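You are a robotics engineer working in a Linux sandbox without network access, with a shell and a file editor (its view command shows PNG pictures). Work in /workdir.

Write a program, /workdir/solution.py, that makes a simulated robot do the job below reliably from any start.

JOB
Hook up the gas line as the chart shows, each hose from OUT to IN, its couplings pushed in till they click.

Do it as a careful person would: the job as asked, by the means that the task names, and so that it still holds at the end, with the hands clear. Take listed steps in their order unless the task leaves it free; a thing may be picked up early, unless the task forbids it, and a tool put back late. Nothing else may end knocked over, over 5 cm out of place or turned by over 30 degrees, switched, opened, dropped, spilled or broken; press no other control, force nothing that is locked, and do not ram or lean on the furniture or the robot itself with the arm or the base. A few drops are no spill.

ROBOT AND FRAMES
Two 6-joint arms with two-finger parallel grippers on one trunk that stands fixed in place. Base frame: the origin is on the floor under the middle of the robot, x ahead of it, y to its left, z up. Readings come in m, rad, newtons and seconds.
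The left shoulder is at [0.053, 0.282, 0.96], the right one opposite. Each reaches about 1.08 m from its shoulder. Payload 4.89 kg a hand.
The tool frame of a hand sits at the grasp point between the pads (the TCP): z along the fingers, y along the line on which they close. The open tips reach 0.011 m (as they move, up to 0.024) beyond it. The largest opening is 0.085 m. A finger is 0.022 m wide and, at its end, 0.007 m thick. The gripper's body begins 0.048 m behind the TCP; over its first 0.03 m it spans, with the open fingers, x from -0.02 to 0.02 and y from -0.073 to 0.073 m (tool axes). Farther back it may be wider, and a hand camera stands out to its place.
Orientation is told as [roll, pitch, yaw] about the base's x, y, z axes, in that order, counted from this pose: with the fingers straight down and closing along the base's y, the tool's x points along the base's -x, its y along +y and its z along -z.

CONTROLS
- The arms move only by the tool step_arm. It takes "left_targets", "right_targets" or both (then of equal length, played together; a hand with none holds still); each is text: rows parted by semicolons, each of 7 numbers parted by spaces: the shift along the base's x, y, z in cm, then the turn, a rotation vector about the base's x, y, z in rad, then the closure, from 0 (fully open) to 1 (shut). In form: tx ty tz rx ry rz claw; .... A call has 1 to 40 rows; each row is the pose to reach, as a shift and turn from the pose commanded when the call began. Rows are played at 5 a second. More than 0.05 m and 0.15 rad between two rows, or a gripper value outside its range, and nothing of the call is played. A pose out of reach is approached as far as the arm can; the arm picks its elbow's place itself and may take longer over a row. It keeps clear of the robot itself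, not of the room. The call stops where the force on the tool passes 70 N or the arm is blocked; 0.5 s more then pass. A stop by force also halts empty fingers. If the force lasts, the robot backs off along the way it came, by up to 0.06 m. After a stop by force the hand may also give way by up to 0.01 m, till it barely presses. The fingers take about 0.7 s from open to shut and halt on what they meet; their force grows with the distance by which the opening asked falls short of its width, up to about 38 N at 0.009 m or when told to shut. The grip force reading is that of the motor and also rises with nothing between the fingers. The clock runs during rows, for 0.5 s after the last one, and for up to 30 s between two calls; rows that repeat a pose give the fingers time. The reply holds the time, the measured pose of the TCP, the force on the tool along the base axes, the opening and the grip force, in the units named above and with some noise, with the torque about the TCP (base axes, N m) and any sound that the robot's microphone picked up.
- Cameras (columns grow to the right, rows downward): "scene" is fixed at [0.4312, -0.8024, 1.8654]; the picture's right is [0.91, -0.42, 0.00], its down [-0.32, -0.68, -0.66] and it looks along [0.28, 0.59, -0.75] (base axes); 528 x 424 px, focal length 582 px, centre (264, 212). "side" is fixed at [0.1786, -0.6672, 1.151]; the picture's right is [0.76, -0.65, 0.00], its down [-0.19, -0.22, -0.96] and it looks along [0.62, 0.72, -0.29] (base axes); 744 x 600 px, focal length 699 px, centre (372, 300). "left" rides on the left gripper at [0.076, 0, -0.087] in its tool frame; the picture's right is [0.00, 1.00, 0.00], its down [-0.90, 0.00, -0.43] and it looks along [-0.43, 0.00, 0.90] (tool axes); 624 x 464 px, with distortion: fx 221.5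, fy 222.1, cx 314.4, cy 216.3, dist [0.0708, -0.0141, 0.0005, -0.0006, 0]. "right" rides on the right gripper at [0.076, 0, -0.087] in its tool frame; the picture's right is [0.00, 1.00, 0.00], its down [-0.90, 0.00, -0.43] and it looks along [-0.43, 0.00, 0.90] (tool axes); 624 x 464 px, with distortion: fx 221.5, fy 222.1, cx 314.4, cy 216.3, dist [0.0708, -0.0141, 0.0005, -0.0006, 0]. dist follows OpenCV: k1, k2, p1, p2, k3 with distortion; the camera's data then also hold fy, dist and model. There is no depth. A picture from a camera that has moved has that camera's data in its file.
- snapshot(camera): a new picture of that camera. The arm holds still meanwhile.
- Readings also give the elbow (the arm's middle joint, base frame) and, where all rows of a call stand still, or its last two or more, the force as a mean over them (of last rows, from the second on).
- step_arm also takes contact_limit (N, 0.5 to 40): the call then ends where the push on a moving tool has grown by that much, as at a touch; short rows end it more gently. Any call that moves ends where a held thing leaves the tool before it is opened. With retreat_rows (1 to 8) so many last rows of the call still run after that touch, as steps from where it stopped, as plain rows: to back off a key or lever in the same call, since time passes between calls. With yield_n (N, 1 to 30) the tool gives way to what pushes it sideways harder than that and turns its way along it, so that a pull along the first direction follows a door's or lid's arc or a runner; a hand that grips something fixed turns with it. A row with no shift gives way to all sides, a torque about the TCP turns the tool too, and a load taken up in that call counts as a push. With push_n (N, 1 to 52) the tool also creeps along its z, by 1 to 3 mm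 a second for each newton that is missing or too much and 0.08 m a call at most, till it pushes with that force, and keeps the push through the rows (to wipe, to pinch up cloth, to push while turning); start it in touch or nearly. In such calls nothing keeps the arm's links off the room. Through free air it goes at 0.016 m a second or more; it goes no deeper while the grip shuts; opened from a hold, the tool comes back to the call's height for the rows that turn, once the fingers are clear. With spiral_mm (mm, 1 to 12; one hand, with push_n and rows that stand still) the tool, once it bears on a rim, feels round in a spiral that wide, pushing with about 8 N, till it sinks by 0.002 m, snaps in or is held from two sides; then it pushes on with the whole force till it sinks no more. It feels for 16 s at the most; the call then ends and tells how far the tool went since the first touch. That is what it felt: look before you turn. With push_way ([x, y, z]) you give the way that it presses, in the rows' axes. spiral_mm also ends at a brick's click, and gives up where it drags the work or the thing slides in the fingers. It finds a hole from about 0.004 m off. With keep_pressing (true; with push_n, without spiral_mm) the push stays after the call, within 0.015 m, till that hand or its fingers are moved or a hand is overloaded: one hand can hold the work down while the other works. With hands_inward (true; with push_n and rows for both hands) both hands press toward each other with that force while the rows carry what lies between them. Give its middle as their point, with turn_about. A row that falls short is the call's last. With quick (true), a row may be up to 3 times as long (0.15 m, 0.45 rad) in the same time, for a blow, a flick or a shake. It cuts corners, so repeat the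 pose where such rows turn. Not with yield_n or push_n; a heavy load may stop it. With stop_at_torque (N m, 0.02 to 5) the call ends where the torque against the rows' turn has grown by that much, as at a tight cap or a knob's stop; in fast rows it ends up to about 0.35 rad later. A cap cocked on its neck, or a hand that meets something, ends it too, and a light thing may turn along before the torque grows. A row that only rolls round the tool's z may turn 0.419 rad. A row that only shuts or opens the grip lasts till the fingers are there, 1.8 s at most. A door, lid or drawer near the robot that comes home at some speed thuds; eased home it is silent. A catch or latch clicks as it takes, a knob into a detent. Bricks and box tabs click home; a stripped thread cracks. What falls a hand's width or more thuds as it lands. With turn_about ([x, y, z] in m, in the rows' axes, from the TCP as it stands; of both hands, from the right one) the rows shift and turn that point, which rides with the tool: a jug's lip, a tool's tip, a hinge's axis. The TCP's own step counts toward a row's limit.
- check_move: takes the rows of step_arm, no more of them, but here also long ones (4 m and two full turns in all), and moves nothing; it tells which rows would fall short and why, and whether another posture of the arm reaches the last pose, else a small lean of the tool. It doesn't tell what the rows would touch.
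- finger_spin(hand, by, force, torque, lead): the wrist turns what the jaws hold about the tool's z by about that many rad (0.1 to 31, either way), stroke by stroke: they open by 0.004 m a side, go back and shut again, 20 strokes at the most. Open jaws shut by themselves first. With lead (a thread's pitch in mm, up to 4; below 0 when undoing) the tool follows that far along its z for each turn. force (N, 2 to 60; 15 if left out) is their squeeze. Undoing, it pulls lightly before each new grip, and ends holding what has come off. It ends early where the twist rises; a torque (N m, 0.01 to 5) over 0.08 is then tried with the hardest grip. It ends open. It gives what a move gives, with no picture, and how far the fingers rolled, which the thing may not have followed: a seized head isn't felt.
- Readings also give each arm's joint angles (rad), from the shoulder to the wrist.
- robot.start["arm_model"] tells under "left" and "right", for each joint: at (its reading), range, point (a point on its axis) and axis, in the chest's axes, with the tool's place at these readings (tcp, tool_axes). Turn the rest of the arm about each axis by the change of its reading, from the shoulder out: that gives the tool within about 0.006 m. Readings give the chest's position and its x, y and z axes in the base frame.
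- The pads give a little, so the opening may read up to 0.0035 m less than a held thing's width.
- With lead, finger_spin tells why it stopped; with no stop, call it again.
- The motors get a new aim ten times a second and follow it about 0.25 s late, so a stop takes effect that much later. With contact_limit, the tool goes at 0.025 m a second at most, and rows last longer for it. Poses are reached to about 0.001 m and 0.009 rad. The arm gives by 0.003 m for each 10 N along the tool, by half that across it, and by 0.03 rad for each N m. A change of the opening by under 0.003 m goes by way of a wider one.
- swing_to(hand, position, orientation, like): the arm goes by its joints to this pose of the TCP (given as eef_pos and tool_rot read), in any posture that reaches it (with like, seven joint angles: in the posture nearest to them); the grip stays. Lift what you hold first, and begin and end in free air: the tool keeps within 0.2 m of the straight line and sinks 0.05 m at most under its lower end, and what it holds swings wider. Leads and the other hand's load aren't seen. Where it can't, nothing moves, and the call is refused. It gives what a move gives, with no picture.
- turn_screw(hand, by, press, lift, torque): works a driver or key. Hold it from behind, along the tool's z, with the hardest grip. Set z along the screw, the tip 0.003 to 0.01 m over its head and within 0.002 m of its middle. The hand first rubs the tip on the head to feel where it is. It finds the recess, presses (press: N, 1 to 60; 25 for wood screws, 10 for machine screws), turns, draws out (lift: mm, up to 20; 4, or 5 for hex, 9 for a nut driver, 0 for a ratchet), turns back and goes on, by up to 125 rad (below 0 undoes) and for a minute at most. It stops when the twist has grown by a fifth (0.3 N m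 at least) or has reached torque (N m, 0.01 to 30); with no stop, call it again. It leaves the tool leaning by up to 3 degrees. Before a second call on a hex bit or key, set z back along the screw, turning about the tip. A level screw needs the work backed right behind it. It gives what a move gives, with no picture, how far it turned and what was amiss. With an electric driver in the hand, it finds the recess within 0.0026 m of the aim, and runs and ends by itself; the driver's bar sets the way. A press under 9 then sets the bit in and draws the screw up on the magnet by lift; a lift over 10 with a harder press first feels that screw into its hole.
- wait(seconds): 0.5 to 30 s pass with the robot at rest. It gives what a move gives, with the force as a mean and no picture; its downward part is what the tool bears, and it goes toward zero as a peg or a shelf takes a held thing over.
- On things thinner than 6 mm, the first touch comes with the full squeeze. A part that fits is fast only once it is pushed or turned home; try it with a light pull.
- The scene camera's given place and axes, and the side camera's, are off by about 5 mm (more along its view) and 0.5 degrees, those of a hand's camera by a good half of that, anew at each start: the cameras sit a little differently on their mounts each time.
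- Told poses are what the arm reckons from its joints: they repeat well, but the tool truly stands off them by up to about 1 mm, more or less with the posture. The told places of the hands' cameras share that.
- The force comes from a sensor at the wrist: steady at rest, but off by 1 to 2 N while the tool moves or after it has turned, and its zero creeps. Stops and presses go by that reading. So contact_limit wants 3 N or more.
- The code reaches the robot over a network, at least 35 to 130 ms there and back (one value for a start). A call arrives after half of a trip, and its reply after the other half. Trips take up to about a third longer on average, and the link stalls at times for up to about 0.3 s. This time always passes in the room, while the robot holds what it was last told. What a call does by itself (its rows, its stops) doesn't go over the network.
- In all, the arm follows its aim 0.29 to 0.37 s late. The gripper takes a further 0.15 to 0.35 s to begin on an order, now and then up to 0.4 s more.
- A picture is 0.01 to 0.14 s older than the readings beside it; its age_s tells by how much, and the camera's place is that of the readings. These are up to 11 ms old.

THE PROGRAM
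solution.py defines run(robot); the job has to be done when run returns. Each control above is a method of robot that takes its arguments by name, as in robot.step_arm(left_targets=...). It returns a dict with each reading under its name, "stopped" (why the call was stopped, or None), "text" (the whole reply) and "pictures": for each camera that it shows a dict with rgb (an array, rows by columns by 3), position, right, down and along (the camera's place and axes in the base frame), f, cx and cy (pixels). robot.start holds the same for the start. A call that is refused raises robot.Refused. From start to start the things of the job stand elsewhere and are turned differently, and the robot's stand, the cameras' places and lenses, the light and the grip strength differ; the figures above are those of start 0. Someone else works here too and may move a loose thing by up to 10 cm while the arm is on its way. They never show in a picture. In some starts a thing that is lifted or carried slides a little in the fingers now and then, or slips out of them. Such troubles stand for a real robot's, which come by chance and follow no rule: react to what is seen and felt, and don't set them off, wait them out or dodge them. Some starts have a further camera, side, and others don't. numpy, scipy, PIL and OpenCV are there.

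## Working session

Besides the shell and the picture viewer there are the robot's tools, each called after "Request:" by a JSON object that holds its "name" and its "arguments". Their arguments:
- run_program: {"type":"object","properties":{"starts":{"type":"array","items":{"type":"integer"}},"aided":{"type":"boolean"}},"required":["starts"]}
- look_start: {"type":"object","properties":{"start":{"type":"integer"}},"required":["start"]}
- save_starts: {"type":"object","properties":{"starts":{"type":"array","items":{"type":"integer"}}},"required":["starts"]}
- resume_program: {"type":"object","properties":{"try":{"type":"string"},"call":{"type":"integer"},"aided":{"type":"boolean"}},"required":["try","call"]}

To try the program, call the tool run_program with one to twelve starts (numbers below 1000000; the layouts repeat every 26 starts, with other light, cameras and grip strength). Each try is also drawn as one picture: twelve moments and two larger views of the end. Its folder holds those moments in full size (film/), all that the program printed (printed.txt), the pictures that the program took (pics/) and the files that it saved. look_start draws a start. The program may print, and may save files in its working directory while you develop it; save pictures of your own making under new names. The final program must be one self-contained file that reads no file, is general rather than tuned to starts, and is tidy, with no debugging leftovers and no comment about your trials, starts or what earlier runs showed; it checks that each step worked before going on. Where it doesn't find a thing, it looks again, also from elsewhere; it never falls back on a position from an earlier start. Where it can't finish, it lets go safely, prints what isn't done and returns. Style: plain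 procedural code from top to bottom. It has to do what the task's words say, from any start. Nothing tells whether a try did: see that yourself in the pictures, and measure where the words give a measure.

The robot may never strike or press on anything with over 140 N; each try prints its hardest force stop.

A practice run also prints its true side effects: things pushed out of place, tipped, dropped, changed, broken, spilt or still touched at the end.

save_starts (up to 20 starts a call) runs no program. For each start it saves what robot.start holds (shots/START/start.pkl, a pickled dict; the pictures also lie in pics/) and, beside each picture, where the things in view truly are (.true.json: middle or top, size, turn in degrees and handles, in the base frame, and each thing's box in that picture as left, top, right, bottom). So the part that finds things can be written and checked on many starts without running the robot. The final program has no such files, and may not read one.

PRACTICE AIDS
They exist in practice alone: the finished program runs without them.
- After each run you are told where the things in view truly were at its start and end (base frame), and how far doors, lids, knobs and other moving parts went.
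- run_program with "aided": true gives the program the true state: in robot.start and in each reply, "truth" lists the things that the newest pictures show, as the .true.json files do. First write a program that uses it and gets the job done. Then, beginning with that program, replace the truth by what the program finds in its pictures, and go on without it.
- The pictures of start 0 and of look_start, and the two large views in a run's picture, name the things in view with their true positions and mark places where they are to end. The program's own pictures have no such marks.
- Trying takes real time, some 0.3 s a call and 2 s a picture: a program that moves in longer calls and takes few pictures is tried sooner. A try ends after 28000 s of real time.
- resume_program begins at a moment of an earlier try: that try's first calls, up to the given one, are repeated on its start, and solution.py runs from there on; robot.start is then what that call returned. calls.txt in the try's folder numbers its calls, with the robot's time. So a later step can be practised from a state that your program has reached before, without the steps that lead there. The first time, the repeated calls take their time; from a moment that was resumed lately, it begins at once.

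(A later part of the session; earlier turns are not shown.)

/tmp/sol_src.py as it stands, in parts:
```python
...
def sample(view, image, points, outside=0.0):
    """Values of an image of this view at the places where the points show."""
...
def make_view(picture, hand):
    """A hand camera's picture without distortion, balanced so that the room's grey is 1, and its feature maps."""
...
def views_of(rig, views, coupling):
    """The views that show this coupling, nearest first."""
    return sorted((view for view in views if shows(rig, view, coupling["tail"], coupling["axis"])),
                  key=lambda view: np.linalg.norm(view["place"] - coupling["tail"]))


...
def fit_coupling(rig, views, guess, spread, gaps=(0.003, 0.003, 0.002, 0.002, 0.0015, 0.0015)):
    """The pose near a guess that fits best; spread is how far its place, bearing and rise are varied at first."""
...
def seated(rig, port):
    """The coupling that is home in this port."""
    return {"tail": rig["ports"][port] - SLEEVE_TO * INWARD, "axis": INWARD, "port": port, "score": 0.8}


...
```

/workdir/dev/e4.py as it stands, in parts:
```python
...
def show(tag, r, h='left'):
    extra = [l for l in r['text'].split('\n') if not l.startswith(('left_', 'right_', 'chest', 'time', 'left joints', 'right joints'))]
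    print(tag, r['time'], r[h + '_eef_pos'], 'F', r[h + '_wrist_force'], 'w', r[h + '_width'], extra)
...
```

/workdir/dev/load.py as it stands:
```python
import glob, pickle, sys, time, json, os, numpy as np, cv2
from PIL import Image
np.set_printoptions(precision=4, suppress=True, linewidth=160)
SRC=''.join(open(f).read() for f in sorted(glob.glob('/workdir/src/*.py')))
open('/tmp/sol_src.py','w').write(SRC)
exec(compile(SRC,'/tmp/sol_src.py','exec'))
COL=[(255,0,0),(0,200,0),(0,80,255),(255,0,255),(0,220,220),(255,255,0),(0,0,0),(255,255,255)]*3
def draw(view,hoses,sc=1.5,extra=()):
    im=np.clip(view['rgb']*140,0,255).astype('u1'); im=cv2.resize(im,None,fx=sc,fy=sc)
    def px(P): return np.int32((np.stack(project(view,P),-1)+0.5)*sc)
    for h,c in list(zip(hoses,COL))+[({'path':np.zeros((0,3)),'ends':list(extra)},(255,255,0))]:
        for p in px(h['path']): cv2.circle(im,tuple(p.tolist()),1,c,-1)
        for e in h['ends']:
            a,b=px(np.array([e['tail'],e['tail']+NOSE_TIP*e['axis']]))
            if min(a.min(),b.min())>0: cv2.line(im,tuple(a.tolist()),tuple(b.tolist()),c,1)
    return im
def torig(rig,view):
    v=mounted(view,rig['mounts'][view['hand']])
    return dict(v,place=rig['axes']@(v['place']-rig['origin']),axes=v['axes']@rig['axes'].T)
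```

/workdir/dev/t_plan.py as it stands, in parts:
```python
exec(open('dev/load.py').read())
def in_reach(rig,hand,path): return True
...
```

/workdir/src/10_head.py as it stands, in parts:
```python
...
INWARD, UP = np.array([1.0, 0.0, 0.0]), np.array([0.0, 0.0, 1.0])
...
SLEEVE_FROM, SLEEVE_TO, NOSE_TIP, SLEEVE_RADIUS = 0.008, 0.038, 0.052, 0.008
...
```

Request:
{"name": "run_program", "arguments": {"starts": [0,14,16,25], "aided": true}}

```text
start 0: the program crashed; ended at 81 s after 40 calls; force stops 0; side effects: none; picture: runs/010_start0/film.png
truly, at the start (base frame, m): amber hose middle [0.723, 0.448, 0.729]; hose coupling middle [0.839, 0.495, 0.733], turned -91.0 degrees; hose coupling middle [0.838, 0.399, 0.733], turned -91.0 degrees; amber hose middle [0.683, 0.286, 0.729]; hose coupling middle [0.779, 0.205, 0.733], turned -153.0 degrees; hose coupling middle [0.694, 0.161, 0.733], turned -153.0 degrees; amber hose middle [0.724, -0.323, 0.729]; hose coupling middle [0.844, -0.286, 0.733], turned -95.0 degrees; hose coupling middle [0.835, -0.381, 0.733], turned -95.0 degrees; amber hose middle [0.768, -0.136, 0.729]; hose coupling middle [0.661, -0.072, 0.733], turned 36.0 degrees; hose coupling middle [0.738, -0.015, 0.733], turned 36.0 degrees
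truly, at the end (base frame, m): amber hose middle [0.723, 0.448, 0.729]; hose coupling middle [0.839, 0.495, 0.733], turned -91.0 degrees; hose coupling middle [0.838, 0.399, 0.733], turned -91.0 degrees; amber hose middle [0.683, 0.286, 0.729]; hose coupling middle [0.779, 0.205, 0.733], turned -153.0 degrees; hose coupling middle [0.694, 0.161, 0.733], turned -153.0 degrees; amber hose middle [0.724, -0.323, 0.729]; hose coupling middle [0.844, -0.286, 0.733], turned -95.0 degrees; hose coupling middle [0.835, -0.381, 0.733], turned -95.0 degrees; amber hose middle [0.697, -0.177, 0.74]; hose coupling middle [0.659, -0.045, 0.733], turned -15.0 degrees; hose coupling middle [0.856, -0.156, 0.768], turned -90.0 degrees; notebook middle [1.13, 0.52, 0.731], turned -86.0 degrees
Traceback (most recent call last):
  File "solution.py", line 1089, in run
    hook_up(rig)
    ~~~~~~~^^^^^
  File "solution.py", line 1065, in hook_up
    hoses, views = survey(rig, idle)
                   ~~~~~~^^^^^^^^^^^
  File "solution.py", line 693, in survey
    views = look_from(rig, BENCH_VIEWS + shift)
  File "solution.py", line 646, in look_from
    move(rig, paths, OPENING) or move(rig, paths, OPENING)
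                                 ~~~~^^^^^^^^^^^^^^^^^^^^^
  File "solution.py", line 1151, in move
    ok = _move(rig, paths, gap, **k)
  File "solution.py", line 614, in move
    if not play(rig, {hand: rows(rig, hand, way[:length], gap) for hand, way in ways.items()}, **options):
           ~~~~^^^^^^^^^^^^^^^^^^^^^^^^^^^^^^^^^^^^^^^^^^^^^^^^^^^^^^^^^^^^^^^^^^^^^^^^^^^^^^^^^^^^^^^^^^
  File "solution.py", line 1133, in play
    ok = _play(rig, tables, **options)
  File "solution.py", line 601, in play
    rig["reading"] = rig["robot"].step_arm(**targets(tables), **options)
                     ~~~~~~~~~~~~~~~~~~~~~^^^^^^^^^^^^^^^^^^^^^^^^^^^^^^
Refused: row 1 steps farther than a row can; nothing moved

start 14: the program crashed; ended at 66 s after 40 calls; force stops 0; side effects: none; picture: runs/010_start14/film.png
truly, at the start (base frame, m): amber hose middle [0.886, 0.379, 0.729]; hose coupling middle [0.969, 0.464, 0.733], turned -61.0 degrees; hose coupling middle [1.016, 0.381, 0.733], turned -61.0 degrees; amber hose middle [0.721, 0.236, 0.729]; hose coupling middle [0.771, 0.122, 0.733], turned -179.0 degrees; hose coupling middle [0.675, 0.12, 0.733], turned -179.0 degrees; amber hose middle [0.909, -0.317, 0.729]; hose coupling middle [1.034, -0.317, 0.733], turned -113.0 degrees; hose coupling middle [0.997, -0.406, 0.733], turned -113.0 degrees; amber hose middle [0.729, -0.082, 0.729]; hose coupling middle [0.671, 0.028, 0.733], turned 5.0 degrees; hose coupling middle [0.767, 0.037, 0.733], turned 5.0 degrees
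truly, at the end (base frame, m): amber hose middle [0.886, 0.379, 0.729]; hose coupling middle [0.969, 0.464, 0.733], turned -61.0 degrees; amber hose middle [0.701, 0.203, 0.74]; hose coupling middle [0.857, 0.189, 0.767], turned -90.0 degrees; hose coupling middle [0.689, 0.073, 0.733], turned -153.0 degrees; amber hose middle [0.909, -0.317, 0.729]; hose coupling middle [1.034, -0.317, 0.733], turned -113.0 degrees; hose coupling middle [0.997, -0.406, 0.733], turned -113.0 degrees; amber hose middle [0.729, -0.082, 0.729]; hose coupling middle [0.671, 0.028, 0.733], turned 5.0 degrees; hose coupling middle [0.767, 0.037, 0.733], turned 5.0 degrees; notebook middle [1.13, 0.52, 0.731], turned -86.0 degrees
Traceback (most recent call last):
  File "solution.py", line 1089, in run
    hook_up(rig)
    ~~~~~~~^^^^^
  File "solution.py", line 1065, in hook_up
    hoses, views = survey(rig, idle)
                   ~~~~~~^^^^^^^^^^^
  File "solution.py", line 693, in survey
    views = look_from(rig, BENCH_VIEWS + shift)
  File "solution.py", line 646, in look_from
    move(rig, paths, OPENING) or move(rig, paths, OPENING)
                                 ~~~~^^^^^^^^^^^^^^^^^^^^^
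  File "solution.py", line 1151, in move
    ok = _move(rig, paths, gap, **k)
  File "solution.py", line 614, in move
    if not play(rig, {hand: rows(rig, hand, way[:length], gap) for hand, way in ways.items()}, **options):
           ~~~~^^^^^^^^^^^^^^^^^^^^^^^^^^^^^^^^^^^^^^^^^^^^^^^^^^^^^^^^^^^^^^^^^^^^^^^^^^^^^^^^^^^^^^^^^^
  File "solution.py", line 1133, in play
    ok = _play(rig, tables, **options)
  File "solution.py", line 601, in play
    rig["reading"] = rig["robot"].step_arm(**targets(tables), **options)
                     ~~~~~~~~~~~~~~~~~~~~~^^^^^^^^^^^^^^^^^^^^^^^^^^^^^^
Refused: row 1 steps farther than a row can; nothing moved

start 16: the program crashed; ended at 129 s after 82 calls; force stops 0; side effects: none; picture: runs/010_start16/film.png
truly, at the start (base frame, m): amber hose middle [0.665, 0.433, 0.729]; hose coupling middle [0.79, 0.427, 0.733], turned -116.0 degrees; hose coupling middle [0.749, 0.34, 0.733], turned -116.0 degrees; amber hose middle [0.801, 0.272, 0.729]; hose coupling middle [0.788, 0.143, 0.733], turned 155.0 degrees; hose coupling middle [0.708, 0.198, 0.733], turned 153.0 degrees; amber hose middle [0.818, -0.364, 0.729]; hose coupling middle [0.928, -0.305, 0.733], turned -84.0 degrees; hose coupling middle [0.938, -0.4, 0.733], turned -84.0 degrees; amber hose middle [0.783, -0.182, 0.729]; hose coupling middle [0.736, -0.066, 0.733], turned -1.0 degrees; hose coupling middle [0.832, -0.067, 0.733], turned -1.0 degrees
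truly, at the end (base frame, m): amber hose middle [0.665, 0.433, 0.729]; hose coupling middle [0.79, 0.427, 0.733], turned -116.0 degrees; hose coupling middle [0.749, 0.34, 0.733], turned -116.0 degrees; amber hose middle [0.801, 0.272, 0.729]; hose coupling middle [0.788, 0.143, 0.733], turned 155.0 degrees; hose coupling middle [0.708, 0.198, 0.733], turned 153.0 degrees; amber hose middle [0.738, -0.184, 0.751]; hose coupling middle [0.774, -0.28, 0.733], turned -170.0 degrees; hose coupling middle [0.856, -0.204, 0.768], turned -90.0 degrees; amber hose middle [0.688, -0.159, 0.734]; hose coupling middle [0.772, -0.085, 0.733], turned 141.0 degrees; hose coupling middle [0.792, -0.139, 0.734], turned 86.0 degrees; notebook middle [1.13, 0.52, 0.731], turned -86.0 degrees
Traceback (most recent call last):
  File "solution.py", line 1089, in run
    hook_up(rig)
    ~~~~~~~^^^^^
  File "solution.py", line 1065, in hook_up
    hoses, views = survey(rig, idle)
                   ~~~~~~^^^^^^^^^^^
  File "solution.py", line 693, in survey
    views = look_from(rig, BENCH_VIEWS + shift)
  File "solution.py", line 646, in look_from
    move(rig, paths, OPENING) or move(rig, paths, OPENING)
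                                 ~~~~^^^^^^^^^^^^^^^^^^^^^
  File "solution.py", line 1151, in move
    ok = _move(rig, paths, gap, **k)
  File "solution.py", line 614, in move
    if not play(rig, {hand: rows(rig, hand, way[:length], gap) for hand, way in ways.items()}, **options):
           ~~~~^^^^^^^^^^^^^^^^^^^^^^^^^^^^^^^^^^^^^^^^^^^^^^^^^^^^^^^^^^^^^^^^^^^^^^^^^^^^^^^^^^^^^^^^^^
  File "solution.py", line 1133, in play
    ok = _play(rig, tables, **options)
  File "solution.py", line 601, in play
    rig["reading"] = rig["robot"].step_arm(**targets(tables), **options)
                     ~~~~~~~~~~~~~~~~~~~~~^^^^^^^^^^^^^^^^^^^^^^^^^^^^^^
Refused: row 1 steps farther than a row can; nothing moved

start 25: the program crashed; ended at 510 s after 297 calls; force stops 0; side effects: none; picture: runs/010_start25/film.png
truly, at the start (base frame, m): amber hose middle [0.766, 0.455, 0.729]; hose coupling middle [0.891, 0.457, 0.733], turned -112.0 degrees; hose coupling middle [0.856, 0.368, 0.733], turned -112.0 degrees; amber hose middle [0.792, 0.314, 0.729]; hose coupling middle [0.833, 0.191, 0.733], turned 170.0 degrees; hose coupling middle [0.739, 0.208, 0.733], turned 170.0 degrees; amber hose middle [0.675, -0.314, 0.729]; hose coupling middle [0.799, -0.303, 0.733], turned -108.0 degrees; hose coupling middle [0.77, -0.394, 0.733], turned -108.0 degrees; amber hose middle [0.796, -0.071, 0.729]; hose coupling middle [0.747, 0.044, 0.733], turned 1.0 degrees; hose coupling middle [0.843, 0.045, 0.733], turned 1.0 degrees
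truly, at the end (base frame, m): amber hose middle [0.719, 0.17, 0.739]; hose coupling middle [0.731, 0.353, 0.734], turned -16.0 degrees; hose coupling middle [0.857, 0.074, 0.767], turned -90.0 degrees; amber hose middle [0.674, 0.327, 0.73]; hose coupling middle [0.724, 0.221, 0.733], turned -180.0 degrees; hose coupling middle [0.705, 0.227, 0.734], turned -161.0 degrees; amber hose middle [0.745, -0.134, 0.748]; hose coupling middle [0.856, -0.065, 0.767], turned -90.0 degrees; hose coupling middle [0.857, -0.204, 0.767], turned -91.0 degrees; amber hose middle [0.771, -0.008, 0.749]; hose coupling middle [0.857, 0.14, 0.766], turned -88.0 degrees; hose coupling middle [0.857, -0.156, 0.767], turned -91.0 degrees; notebook middle [1.13, 0.52, 0.731], turned -86.0 degrees
Traceback (most recent call last):
  File "solution.py", line 1089, in run
    hook_up(rig)
    ~~~~~~~^^^^^
  File "solution.py", line 1065, in hook_up
    hoses, views = survey(rig, idle)
                   ~~~~~~^^^^^^^^^^^
  File "solution.py", line 693, in survey
    views = look_from(rig, BENCH_VIEWS + shift)
  File "solution.py", line 646, in look_from
    move(rig, paths, OPENING) or move(rig, paths, OPENING)
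                                 ~~~~^^^^^^^^^^^^^^^^^^^^^
  File "solution.py", line 1151, in move
    ok = _move(rig, paths, gap, **k)
  File "solution.py", line 614, in move
    if not play(rig, {hand: rows(rig, hand, way[:length], gap) for hand, way in ways.items()}, **options):
           ~~~~^^^^^^^^^^^^^^^^^^^^^^^^^^^^^^^^^^^^^^^^^^^^^^^^^^^^^^^^^^^^^^^^^^^^^^^^^^^^^^^^^^^^^^^^^^
  File "solution.py", line 1133, in play
    ok = _play(rig, tables, **options)
  File "solution.py", line 601, in play
    rig["reading"] = rig["robot"].step_arm(**targets(tables), **options)
                     ~~~~~~~~~~~~~~~~~~~~~^^^^^^^^^^^^^^^^^^^^^^^^^^^^^^
Refused: row 1 steps farther than a row can; nothing moved
```

```bash
cd /workdir; for s in 0 14 16; do echo == $s; cut -c1-330 runs/010_start$s/log.txt; done; tail -5 runs/010_start0/calls.txt | cut -c1-200
```

```text
== 0
18 d1 survey [] <(-36,458,8|0.0|0.9) (-38,362,8|0.0|1.0) c8 m47> <(-32,-321,8|-0.1|1.0) (-41,-417,9|-0.1|1.0) c8 m47> <(-128,-56,8|2.2|1.0) (-205,-112,8|2.2|1.0) c8 m47> <(-93,175,8|-1.1|0.9) (-178,131,8|-1.1|0.9) c8 m47>
18   plan (6, 'left', [-0.128, -0.056, 0.008], 2.22, 0.008, 'plug') [(5, 2.5), (7, 1.6), (6, 0.0), (2, 0.1), (1, 0.0), (4, 0.0), (0, 3.1), (3, 3.4)]
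25   d2 close ([0.5, -0.2, 0.0], 8.2, (0.02, 0.84))
51      ['push_n', 'push_way', 'spiral_mm'] [-0.027, -0.192, 0.062, 0.002, 0.26] [-8.8, -0.3, 0.4] 0.0156 [' can: row 2 (row 2: joint 3 at its end (1 is at the shoulder); short by 0.0 m and 0.0 rad)', 'the left tool went since the first touch: [0.0036, 0.0001, 0.0006]']
52    push_home False [-0.026, -0.192, 0.062, 0.004, 0.258] [-1.8, -1.7, -0.7] 0.0156
65      ['push_n', 'push_way', 'spiral_mm'] [-0.025, -0.191, 0.062, 0.003, 0.255] [-8.3, -1.9, 0.5] 0.0156 [' can: row 2 (row 2: joint 3 at its end (1 is at the shoulder); short by 0.0 m and 0.0 rad)', 'the left tool went since the first touch: [0.008, 0.0003, 0.0006]', 'heard: snap']
66    push_home True [-0.025, -0.191, 0.062, 0.002, 0.26] [1.3, -4.0, -0.5] 0.0156
70      [] [-0.026, -0.189, 0.084, 0.009, 0.265] [0.4, 0.3, 0.0] 0.0285 ['an: row 1 (row 1: joint 3 at its end (1 is at the shoulder); short by 0.012 m and 0.0 rad)']
70     missed {'left': [-0.002, 0.002, -0.146, 0.007, 0.005]}
77     missed {'left': [-0.0, 0.0, -0.001, -0.005, -0.005], 'right': [0.0, -0.001, 0.0, 6.28, -0.007]}
80      [] [-0.08, 0.449, 0.245, 1.574, -0.096] [4.5, 0.8, -0.5] 0.0852 [' row 13 (row 13: joint 6 at its end (1 is at the shoulder); short by 0.001 m and 0.14 rad)']
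== 14
19 d1 survey [] <(148,-353,22|-0.4|1.0) (121,-439,8|-0.4|1.0) c10 m45> <(141,341,8|0.5|1.0) (94,425,9|0.5|0.9) c9 m41> <(-98,92,8|-1.5|0.9) (-194,90,8|-1.6|0.9) c7 m48> <(-102,-6,8|1.7|1.0) (-198,-14,8|1.7|1.0) c8 m47>
19   plan (1, 'left', [-0.098, 0.092, 0.008], -1.55, 0.008, 'plug') [(5, 1.7), (7, 0.8), (6, 0.0), (2, 4.7), (1, 0.0), (4, 4.5), (3, 6.8), (0, 1.4)]
30   d2 close ([0.7, 0.2, -0.3], 8.0, (0.0, 0.97))
49      ['push_n', 'push_way', 'spiral_mm'] [-0.022, 0.153, 0.062, 0.009, 0.241] [-1.6, 0.3, -0.1] 0.0155 ['the left tool went since the first touch: [0.0096, -0.0001, 0.001]', 'heard: snap', 'stopped in row 2 (left hand): sank']
51    push_home True [-0.022, 0.153, 0.062, 0.009, 0.243] [0.3, 0.0, 0.1] 0.0155
63     missed {'left': [-0.0, -0.001, -0.0, 0.002, -0.007], 'right': [-0.0, 0.0, -0.0, 6.282, -0.001]}
66      [] [-0.08, 0.45, 0.246, 1.571, -0.098] [-0.1, -5.1, -6.0] 0.0853 [' row 13 (row 13: joint 6 at its end (1 is at the shoulder); short by 0.001 m and 0.14 rad)']
== 16
18 d1 survey [] <(62,-436,9|0.1|0.9) (53,-341,8|0.1|1.0) c9 m46> <(-86,394,8|-0.4|0.9) (-127,307,8|-0.4|0.9) c9 m46> <(-132,-108,8|1.6|0.9) (-37,-110,9|1.6|0.9) c9 m46> <(-158,168,8|-2.1|0.9) (-79,112,8|-2.0|0.8) c9 m46>
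18   plan (7, 'right', [0.062, -0.436, 0.009], 0.12, 0.008, 'plug') [(7, 1.3), (5, 6.9), (2, 2.3), (6, 0.0), (4, 0.0), (1, 0.0), (0, 3.4), (3, 3.8)]
26   d2 close ([2.0, 0.2, -0.5], 8.2, (-0.02, 0.97))
46      ['push_n', 'push_way', 'spiral_mm'] [-0.023, -0.238, 0.062, -0.006, 0.264] [-2.4, -0.6, 2.1] 0.0156 ['the right tool went since the first touch: [0.0094, 0.0004, 0.0013]', 'heard: snap', 'stopped in row 2 (right hand): sank']
48    push_home True [-0.023, -0.239, 0.062, -0.007, 0.265] [1.0, 0.5, -0.1] 0.0156
59 d3 survey [7] <7 (-103,-311,8|-1.0|0.9) c16 m39> <(-127,307,8|-0.4|0.9) (-85,394,8|-0.4|0.9) c9 m46> <(-37,-110,9|1.6|0.9) (-132,-108,9|1.6|0.9) c8 m44> <(-80,113,8|-2.0|0.8) (-158,168,8|-2.1|0.9) c9 m46>
59   plan (6, 'right', [-0.051, -0.276, 0.003], 0.8, 0.003, 'SHIFT [-0.151, -0.276, 0.024, 0.796, 0.0]') [(5, 5.6), (6, 0.0), (2, 2.2), (1, 0.0), (4, 0.0), (3, 3.8), (0, 3.5)]
67   d4 close ([0.3, -0.3, 0.0], 3.0, None)
91 d5 survey [7] <7 (-99,-315,8|-1.4|0.9) c13 m12> <(-89,-149,10|0.5|1.0) (-48,-147,8|0.8|0.9) c9 m12> <(-85,394,8|-0.4|0.9) (-127,307,8|-0.4|0.9) c9 m26> <(-79,112,8|-2.0|0.8) (-158,167,8|-2.1|0.9) c8 m26>
91   plan (6, 'right', [-0.073, -0.176, 0.003], 0.85, 0.003, 'SHIFT [-0.123, -0.176, 0.024, 0.019, 0.0]') [(5, 3.3), (2, 2.2), (6, 0.0), (1, 0.0), (4, 0.0), (0, 3.5), (3, 3.8)]
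100   d6 close ([0.4, -0.4, 0.0], 3.0, None)
114      ['contact_limit'] [-0.123, -0.176, 0.03, 0.019, 0.0] [-0.1, 0.1, 1.9] 0.0048 [" as was asked; the commanded pose now lies on the row's line, as far along as the tool got"]
115    set_down False [-0.123, -0.176, 0.032, 0.019, 0.003] [0.1, 0.3, 0.6] 0.0048
126     missed {'left': [0.0, 0.0, 0.0, -0.0, -0.005], 'right': [-0.0, 0.0, 0.0, 6.282, -0.001]}
129      [] [-0.08, 0.45, 0.245, 1.569, -0.092] [0.3, -2.6, 1.4] 0.0852 [' row 13 (row 13: joint 6 at its end (1 is at the shoulder); short by 0.001 m and 0.14 rad)']
35 73.4 s step_arm
36 73.5 s snapshot
37 73.7 s snapshot
38 77.1 s step_arm
39 80.5 s step_arm
```

```bash
cd /workdir; python3 -c "
import pickle
d=pickle.load(open('shots/0/start.pkl','rb')); print(d['arm_model']['right']['axis'])"; grep -v "close (\|push_home True\|missed" runs/010_start25/log.txt | sed 's/\[.push_n., .push_way., .spiral_mm.\]/SP/; s/the [a-z]* tool went since the first touch://' | cut -c1-250
cat > dev/show.py <<'E'
exec(open('dev/load.py').read())
# show.py rundir [ids]: top-down mosaics of the surveys with the traced hoses
def topdown(D,res=0.002,over=True):
    rig=D['rig']; views=[torig(rig,make_view(p,h)) for h,p,t in D['raw']]
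    xs=np.arange(0.17,-0.33,-res); ys=np.arange(0.56,-0.56,-res)
    P=np.stack(np.broadcast_arrays(xs[:,None],ys[None,:],0.006),-1)
    best=np.full(P.shape[:2],9.); im=np.zeros(P.shape)
    for v in views:
        d=np.linalg.norm(P-v['place'],axis=-1)+3*(sample(v,v['hidden'],P,1.0)>0.5)
        m=d<best; im[m]=sample(v,v['rgb'],P)[m]; best=np.minimum(best,d)
    im=np.clip(im*150,0,255).astype('u1')
    px=lambda p:(int(round((0.56-p[1])/res)),int(round((0.17-p[0])/res)))
    if over:
      for h,c in zip(D['hoses'],COL):
        for p in h['path'][::2]: cv2.circle(im,px(p),0 if res>0.0015 else 1,c,-1)
        for e in h['ends']: cv2.line(im,px(e['tail']),px(e['tail']+NOSE_TIP*e['axis']),c,1)
    return im
if __name__=='__main__':
    ims=[]
    for a in sys.argv[1:]:
        d,_,ids=a.partition(':')
        for f in sorted(glob.glob('runs/'+d+'/d*_survey.pkl')):
            k=int(os.path.basename(f)[1:].split('_')[0])
            if ids=='last':
                if f!=sorted(glob.glob('runs/'+d+'/d*_survey.pkl'))[-1]: continue
            elif ids and str(k) not in ids.split(','): continue
            im=topdown(pickle.load(open(f,'rb'))); cv2.putText(im,'%s d%d'%(d[4:],k),(3,14),0,0.5,(255,255,0),1); ims.append(im)
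    n=3 if len(ims)>4 else 2
    ims+=[ims[0]*0]*(-len(ims)%n)
    Image.fromarray(np.vstack([np.hstack(ims[i:i+n]) for i in range(0,len(ims),n)])).save('v/a.png')
E
python3 dev/show.py 010_start25 010_start16
```

```text
[[0.0, 0.0, 1.0], [-0.2523, 0.9676, 0.0], [0.0, 0.0, 0.0], [-0.2523, 0.9676, 0.0], [0.2523, -0.9676, 0.0], [-0.9676, -0.2523, 0.0003], [-0.0002, -0.0002, -1.0]]
18 d1 survey [] <(-123,2,8|1.6|1.0) (-27,3,8|1.6|1.0) c8 m36> <(-105,-428,8|-0.3|1.0) (-75,-337,8|-0.3|1.0) c9 m46> <(15,423,8|-0.4|0.9) (-20,334,9|-0.4|0.9) c9 m11> <(-130,179,8|-1.7|0.9) (-35,162,8|-1.7|0.8) c9 m46>
18   plan (2, 'left', [-0.123, 0.002, 0.008], 1.58, 0.008, 'plug') [(7, 0.6), (5, 1.5), (2, 0.0), (6, 0.0), (4, 4.6), (1, 0.0), (0, 5.3), (3, 6.6)]
44      SP [-0.022, 0.105, 0.063, 0.001, 0.229] [-2.7, -0.2, -0.8] 0.0156 [' [0.0097, 0.0001, 0.0017]', 'heard: snap', 'stopped in row 2 (left hand): sank']
58 d3 survey [2] <(-20,334,8|-0.4|0.9) (16,423,8|-0.4|0.9) c8 m12> <(-105,-428,8|-0.3|0.9) (-76,-337,8|-0.3|1.0) c8 m47> <(-129,179,8|-1.7|0.9) (-35,161,8|-1.7|0.8) c7 m27> <2 (-16,17,9|0.1|0.0) c12 m0> <(-14,190,11|-0.9|0.3) (-119,134,9|-1.4|0.0) c9
67 d4 survey [2] <2 (-38,15,8|0.1|1.0) c14 m41> <(15,423,8|-0.4|1.0) (-20,334,8|-0.4|0.9) c9 m46> <(-105,-428,9|-0.3|1.0) (-75,-337,8|-0.3|0.9) c8 m47> <(-35,162,8|-1.7|0.8) (-130,179,8|-1.7|0.8) c9 m26>
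67   plan (6, 'right', [-0.038, 0.015, 0.008], 0.09, 0.008, 'plug') [(6, -0.5), (7, 0.0), (5, 0.0), (1, 2.9), (4, 2.0), (0, 5.3), (3, 5.3)]
92      SP [-0.024, -0.192, 0.063, -0.003, 0.243] [-2.2, -0.2, 0.0] 0.0156 [' [0.0071, 0.0003, 0.0018]', 'heard: snap', 'stopped in row 2 (right hand): sank']
106 d6 survey [2, 6] <(16,423,8|-0.4|0.9) (-20,334,8|-0.3|0.9) c8 m12> <(-105,-429,8|-0.3|0.9) (-75,-337,8|-0.3|1.0) c8 m47> <(-35,161,8|-1.7|0.8) (-129,179,8|-1.8|0.9) c8 m30>
106   plan (5, 'right', [-0.075, -0.337, 0.008], -0.3, 0.008, 'plug') [(7, 2.9), (5, 0.0), (1, 2.9), (4, 0.0), (0, 5.3), (3, 3.2)]
131      SP [-0.024, -0.101, 0.063, -0.007, 0.243] [-1.6, 0.1, 0.5] 0.0156 [' [0.0096, 0.0004, 0.0016]', 'heard: snap', 'stopped in row 2 (right hand): sank']
144 d8 survey [2, 5, 6] <5 (-140,-313,8|-1.1|1.0) c11 m44> <(-20,334,8|-0.4|0.9) (15,423,8|-0.4|0.9) c8 m47> <(-130,179,8|-1.7|0.9) (-35,162,8|-1.7|0.8) c8 m31>
144   plan (7, 'right', [-0.14, -0.313, 0.008], -1.05, 0.008, 'plug') [(7, -0.5), (4, 0.0), (1, 2.9), (3, 3.2), (0, 5.3)]
168      SP [-0.023, -0.24, 0.063, -0.003, 0.243] [-2.6, -0.3, -0.4] 0.0156 [' [0.0093, 0.0003, 0.0016]', 'heard: snap', 'stopped in row 2 (right hand): sank']
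181 d10 survey [2, 5, 6, 7] <(16,423,8|-0.4|0.9) (-20,334,8|-0.4|0.9) c9 m46> <(-129,179,8|-1.8|0.9) (-35,162,8|-1.7|0.9) c8 m31>
181   plan (4, 'left', [-0.129, 0.179, 0.008], 1.39, 0.008, 'SHIFT [-0.176, 0.024, 0.027, 2.191, 0.3]') [(4, 0.0), (1, 2.9), (0, 5.3), (3, 3.2)]
214 d12 survey [2, 5, 6, 7] <(-20,335,8|-0.4|1.0) (15,423,8|-0.4|0.9) c9 m46> <(-178,28,8|-1.1|0.9) (-37,152,8|-0.4|0.9) c8 m47>
214   plan (1, 'left', [-0.037, 0.152, 0.008], -0.44, 0.008, 'plug') [(4, 0.8), (1, 0.0), (3, 2.4), (0, 3.2)]
240      SP [-0.023, 0.153, 0.063, 0.002, 0.242] [-1.9, -0.2, -0.1] 0.0156 [' [0.0095, -0.0001, 0.0014]', 'heard: snap', 'stopped in row 2 (left hand): sank']
253 d14 survey [1, 2, 5, 6, 7] <1 (-172,19,8|-1.1|0.9) c12 m43> <(-20,334,9|-0.4|1.0) (16,424,8|-0.4|0.9) c8 m47>
253   plan (4, 'left', [-0.172, 0.019, 0.008], -1.12, 0.008, 'plug') [(4, -0.5), (3, 0.3), (0, 3.0)]
279      SP [-0.023, -0.01, 0.063, 0.0, 0.229] [-3.1, -0.8, -0.2] 0.0156 [' [0.0072, -0.0002, 0.0018]', 'heard: snap', 'stopped in row 2 (left hand): sank']
292 d16 survey [1, 2, 5, 6, 7] <(-20,334,9|-0.4|1.0) (15,423,8|-0.4|0.9) c8 m47> <1 (-56,108,42|0.9|0.0) c9 m0>
301 d17 survey [1, 2, 5, 6, 7] <(-20,334,8|-0.4|1.0) (16,423,8|-0.4|1.0) c8 m47> <1 (-3,-9,57|0.0|0.0) c9 m0> <(178,-263,8|-1.1|0.3) (213,-226,8|-0.1|0.0) c46 m0>
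311 d18 survey [1, 2, 5, 6, 7] <(16,423,8|-0.4|1.0) (-20,335,8|-0.4|1.0) c8 m47> <1 (-57,105,46|0.8|0.0) c9 m0> <(169,-241,8|-1.0|0.3) (3,-262,3|-1.6|0.0) c45 m0>
311   plan (3, 'left', [-0.02, 0.335, 0.008], -0.35, 0.008, 'plug') [(4, -0.5), (0, 3.0), (3, 0.0)]
338      SP [-0.023, 0.038, 0.063, 0.01, 0.23] [-2.7, -0.9, -0.6] 0.0156 [' [0.0073, -0.0002, 0.0017]', 'heard: snap', 'stopped in row 2 (left hand): sank']
351 d20 survey [1, 2, 5, 6, 7] <(-124,256,8|1.0|1.0) (-26,111,45|0.3|0.0) c7 m0> <1 (-59,107,44|0.9|0.0) c9 m0> <2 (-127,250,3|1.0|0.0) c7 m0> <6 (-36,-236,56|-0.0|0.0) c8 m0>
360 d21 survey [1, 2, 5, 6, 7] <(-125,255,8|1.0|0.9) (-25,117,43|0.5|0.0) c7 m0> <1 (-55,105,45|0.8|0.0) c9 m0> <2 (-128,251,3|1.0|0.0) c9 m0> <6 (-37,-239,54|-0.1|0.0) c9 m0> <(178,-263,8|-1.1|0.3) (198,-255,3|-0.9|0.0) c45 m0>
370 d22 survey [1, 2, 5, 6, 7] <(-124,256,8|1.0|1.0) (-11,88,3|0.2|0.0) c5 m0> <1 (-55,109,46|0.9|0.0) c9 m0> <2 (-128,250,3|1.0|0.0) c6 m0> <6 (-20,-238,3|-0.1|0.0) c6 m0> <(-157,57,17|0.2|0.3) (11,293,110|0.3|0.0) c46 m0> <(-192,84,8|1.9|0.3) (-128
370   plan (4, 'left', [-0.154, 0.001, 0.003], -0.36, 0.003, 'SHIFT [-0.254, 0.201, 0.024, -0.357, 0.0]') [(4, 8.8), (6, 11.1), (2, 11.2), (0, 11.1), (3, 9.4)]
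388      [] [-0.253, 0.201, 0.085, -0.353, 0.003] [6.3, -2.2, -1.3] 0.0048 ['heard: pop']
404 d24 survey [1, 2, 5, 6, 7] <1 (-113,85,18|-0.8|0.9) c15 m3> <(-138,209,10|1.0|0.9) (-38,112,46|0.6|0.0) c7 m0>
413 d25 survey [1, 2, 5, 6, 7] <1 (-113,86,19|-0.8|0.9) c17 m3> <(-138,210,9|1.0|0.9) (-2,43,57|0.1|0.0) c9 m0> <(177,-263,8|-1.2|0.3) (175,-266,3|-1.6|0.0) c44 m0>
424 d26 survey [1, 2, 5, 6, 7] <1 (-113,85,19|-0.8|0.9) c10 m5> <2 6 c30 m25> <(-138,210,8|1.0|1.0) (-15,87,3|0.2|0.0) c6 m0> <(166,-239,8|-1.5|0.3) (171,-231,3|-1.6|0.0) c41 m0>
424   plan (4, 'left', [-0.133, 0.107, 0.003], -0.79, 0.003, 'SHIFT [-0.183, 0.082, 0.024, 0.011, 0.0]') [(4, 1.5), (0, 4.8), (3, 3.1)]
455 d28 survey [1, 2, 5, 6, 7] <1 (-114,45,18|-0.7|0.8) c15 m2> <(-148,179,9|1.0|0.9) (-53,105,45|0.8|0.0) c10 m0>
464 d29 survey [1, 2, 5, 6, 7] <1 (-115,45,19|-0.7|0.8) c18 m1> <(-148,178,9|1.0|0.8) (-2,38,57|0.0|0.0) c9 m0> <(177,-263,8|-1.1|0.3) (207,-242,3|-0.4|0.0) c46 m0>
474 d30 survey [2, 5, 6, 7] <(-114,45,19|-0.7|0.8) (-21,153,44|0.0|0.8) c13 m3> <(-148,178,8|1.0|0.9) (-19,85,3|0.2|0.0) c8 m0> <(-184,150,8|-2.9|0.3) (-218,96,23|1.7|0.0) c22 m0>
474   plan (0, 'left', [-0.238, 0.143, 0.003], 0.74, 0.003, 'SHIFT [-0.238, 0.343, 0.024, 0.74, 0.0]') [(1, 14.2), (4, 11.8), (3, 11.3), (0, 11.1)]
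492      [] [-0.238, 0.342, 0.085, 0.739, -0.005] [0.0, -0.2, 0.6] 0.0051 ['heard: pop']
510      [] [-0.08, 0.45, 0.245, 1.572, -0.096] [-0.9, 0.6, -0.4] 0.0847 [' row 13 (row 13: joint 6 at its end (1 is at the shoulder); short by 0.001 m and 0.14 rad)']
```

View /workdir/v/a.png

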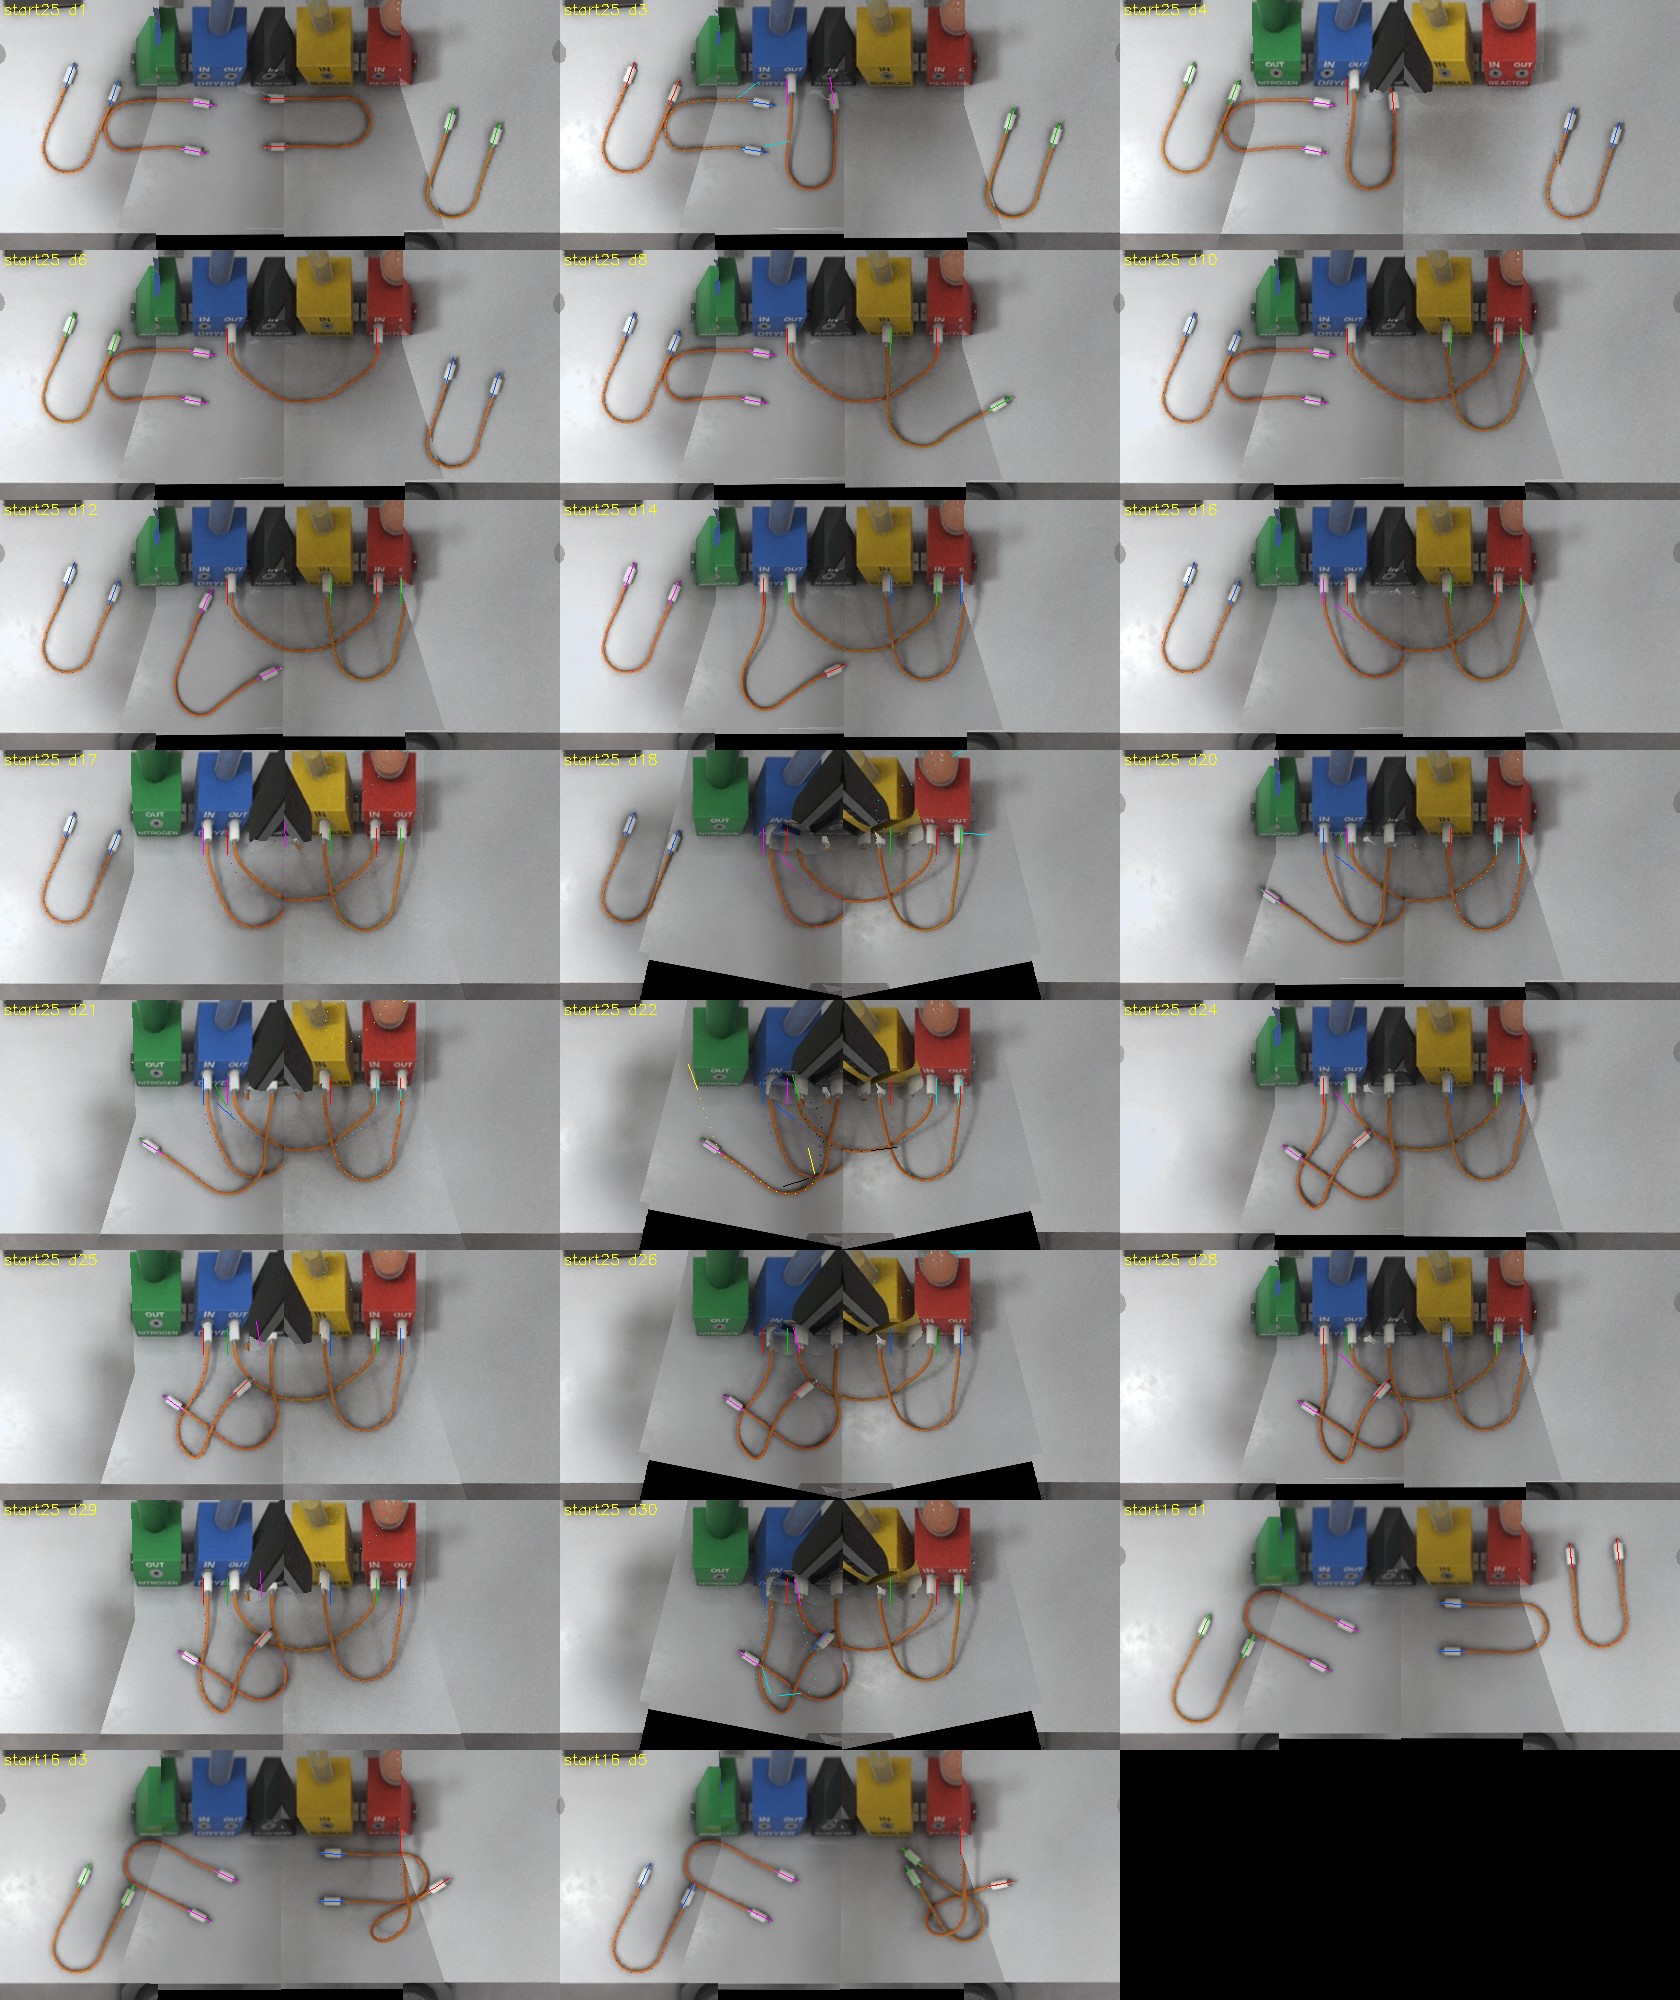

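```bash
cd /workdir; cat > dev/t_seat.py <<'E'
exec(open('dev/load.py').read())
S=[];E=[]
for d in sys.argv[1:]:
  for f in sorted(glob.glob('runs/'+d+'/d*_survey.pkl')):
    D=pickle.load(open(f,'rb')); rig=D['rig']; views=[torig(rig,make_view(p,h)) for h,p,t in D['raw']]
    T=np.array([rig['axes']@(np.array(t['centre'])-rig['origin']) for h,p,tr in D['raw'] for t in tr or [] if t['name']=='hose coupling'])
    for k,p in enumerate(rig['ports']):
        c=seated(rig,k); n=len(views_of(rig,views,c))
        true=np.linalg.norm(T-(p-0.012*INWARD),axis=1).min()<0.005 if len(T) else k in rig['latched']
        if n: (S if true else E).append((round(float(fit_coupling(rig, views, c, [0.001, 0.001, 0, 0.02, 0], (0.003,))["score"]),2),k,n,f[9:-11]))
print(len(S),sorted(S)[:12]); print(np.percentile([s[0] for s in S],[10,50,90])); print(len(E),sorted(E)[-8:])
E
python3 dev/t_seat.py 010_start25 010_start16
```

```text
85 [(0.14, 1, 1, 'start25/d30'), (0.61, 2, 1, 'start25/d30'), (0.65, 2, 1, 'start25/d26'), (0.7, 1, 2, 'start25/d24'), (0.7, 1, 2, 'start25/d28'), (0.7, 2, 1, 'start25/d22'), (0.73, 1, 2, 'start25/d26'), (0.77, 1, 2, 'start25/d18'), (0.77, 1, 2, 'start25/d25'), (0.77, 2, 1, 'start25/d18'), (0.78, 1, 2, 'start25/d22'), (0.81, 1, 2, 'start25/d29')]
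[0.77  0.89  0.976]
57 [(0.06, 1, 2, 'start25/d03'), (0.08, 0, 2, 'start25/d04'), (0.12, 5, 2, 'start25/d01'), (0.13, 0, 2, 'start25/d01'), (0.14, 0, 2, 'start25/d03'), (0.15, 0, 2, 'start25/d06'), (0.16, 0, 2, 'start25/d08'), (0.17, 0, 2, 'start25/d10')]
```

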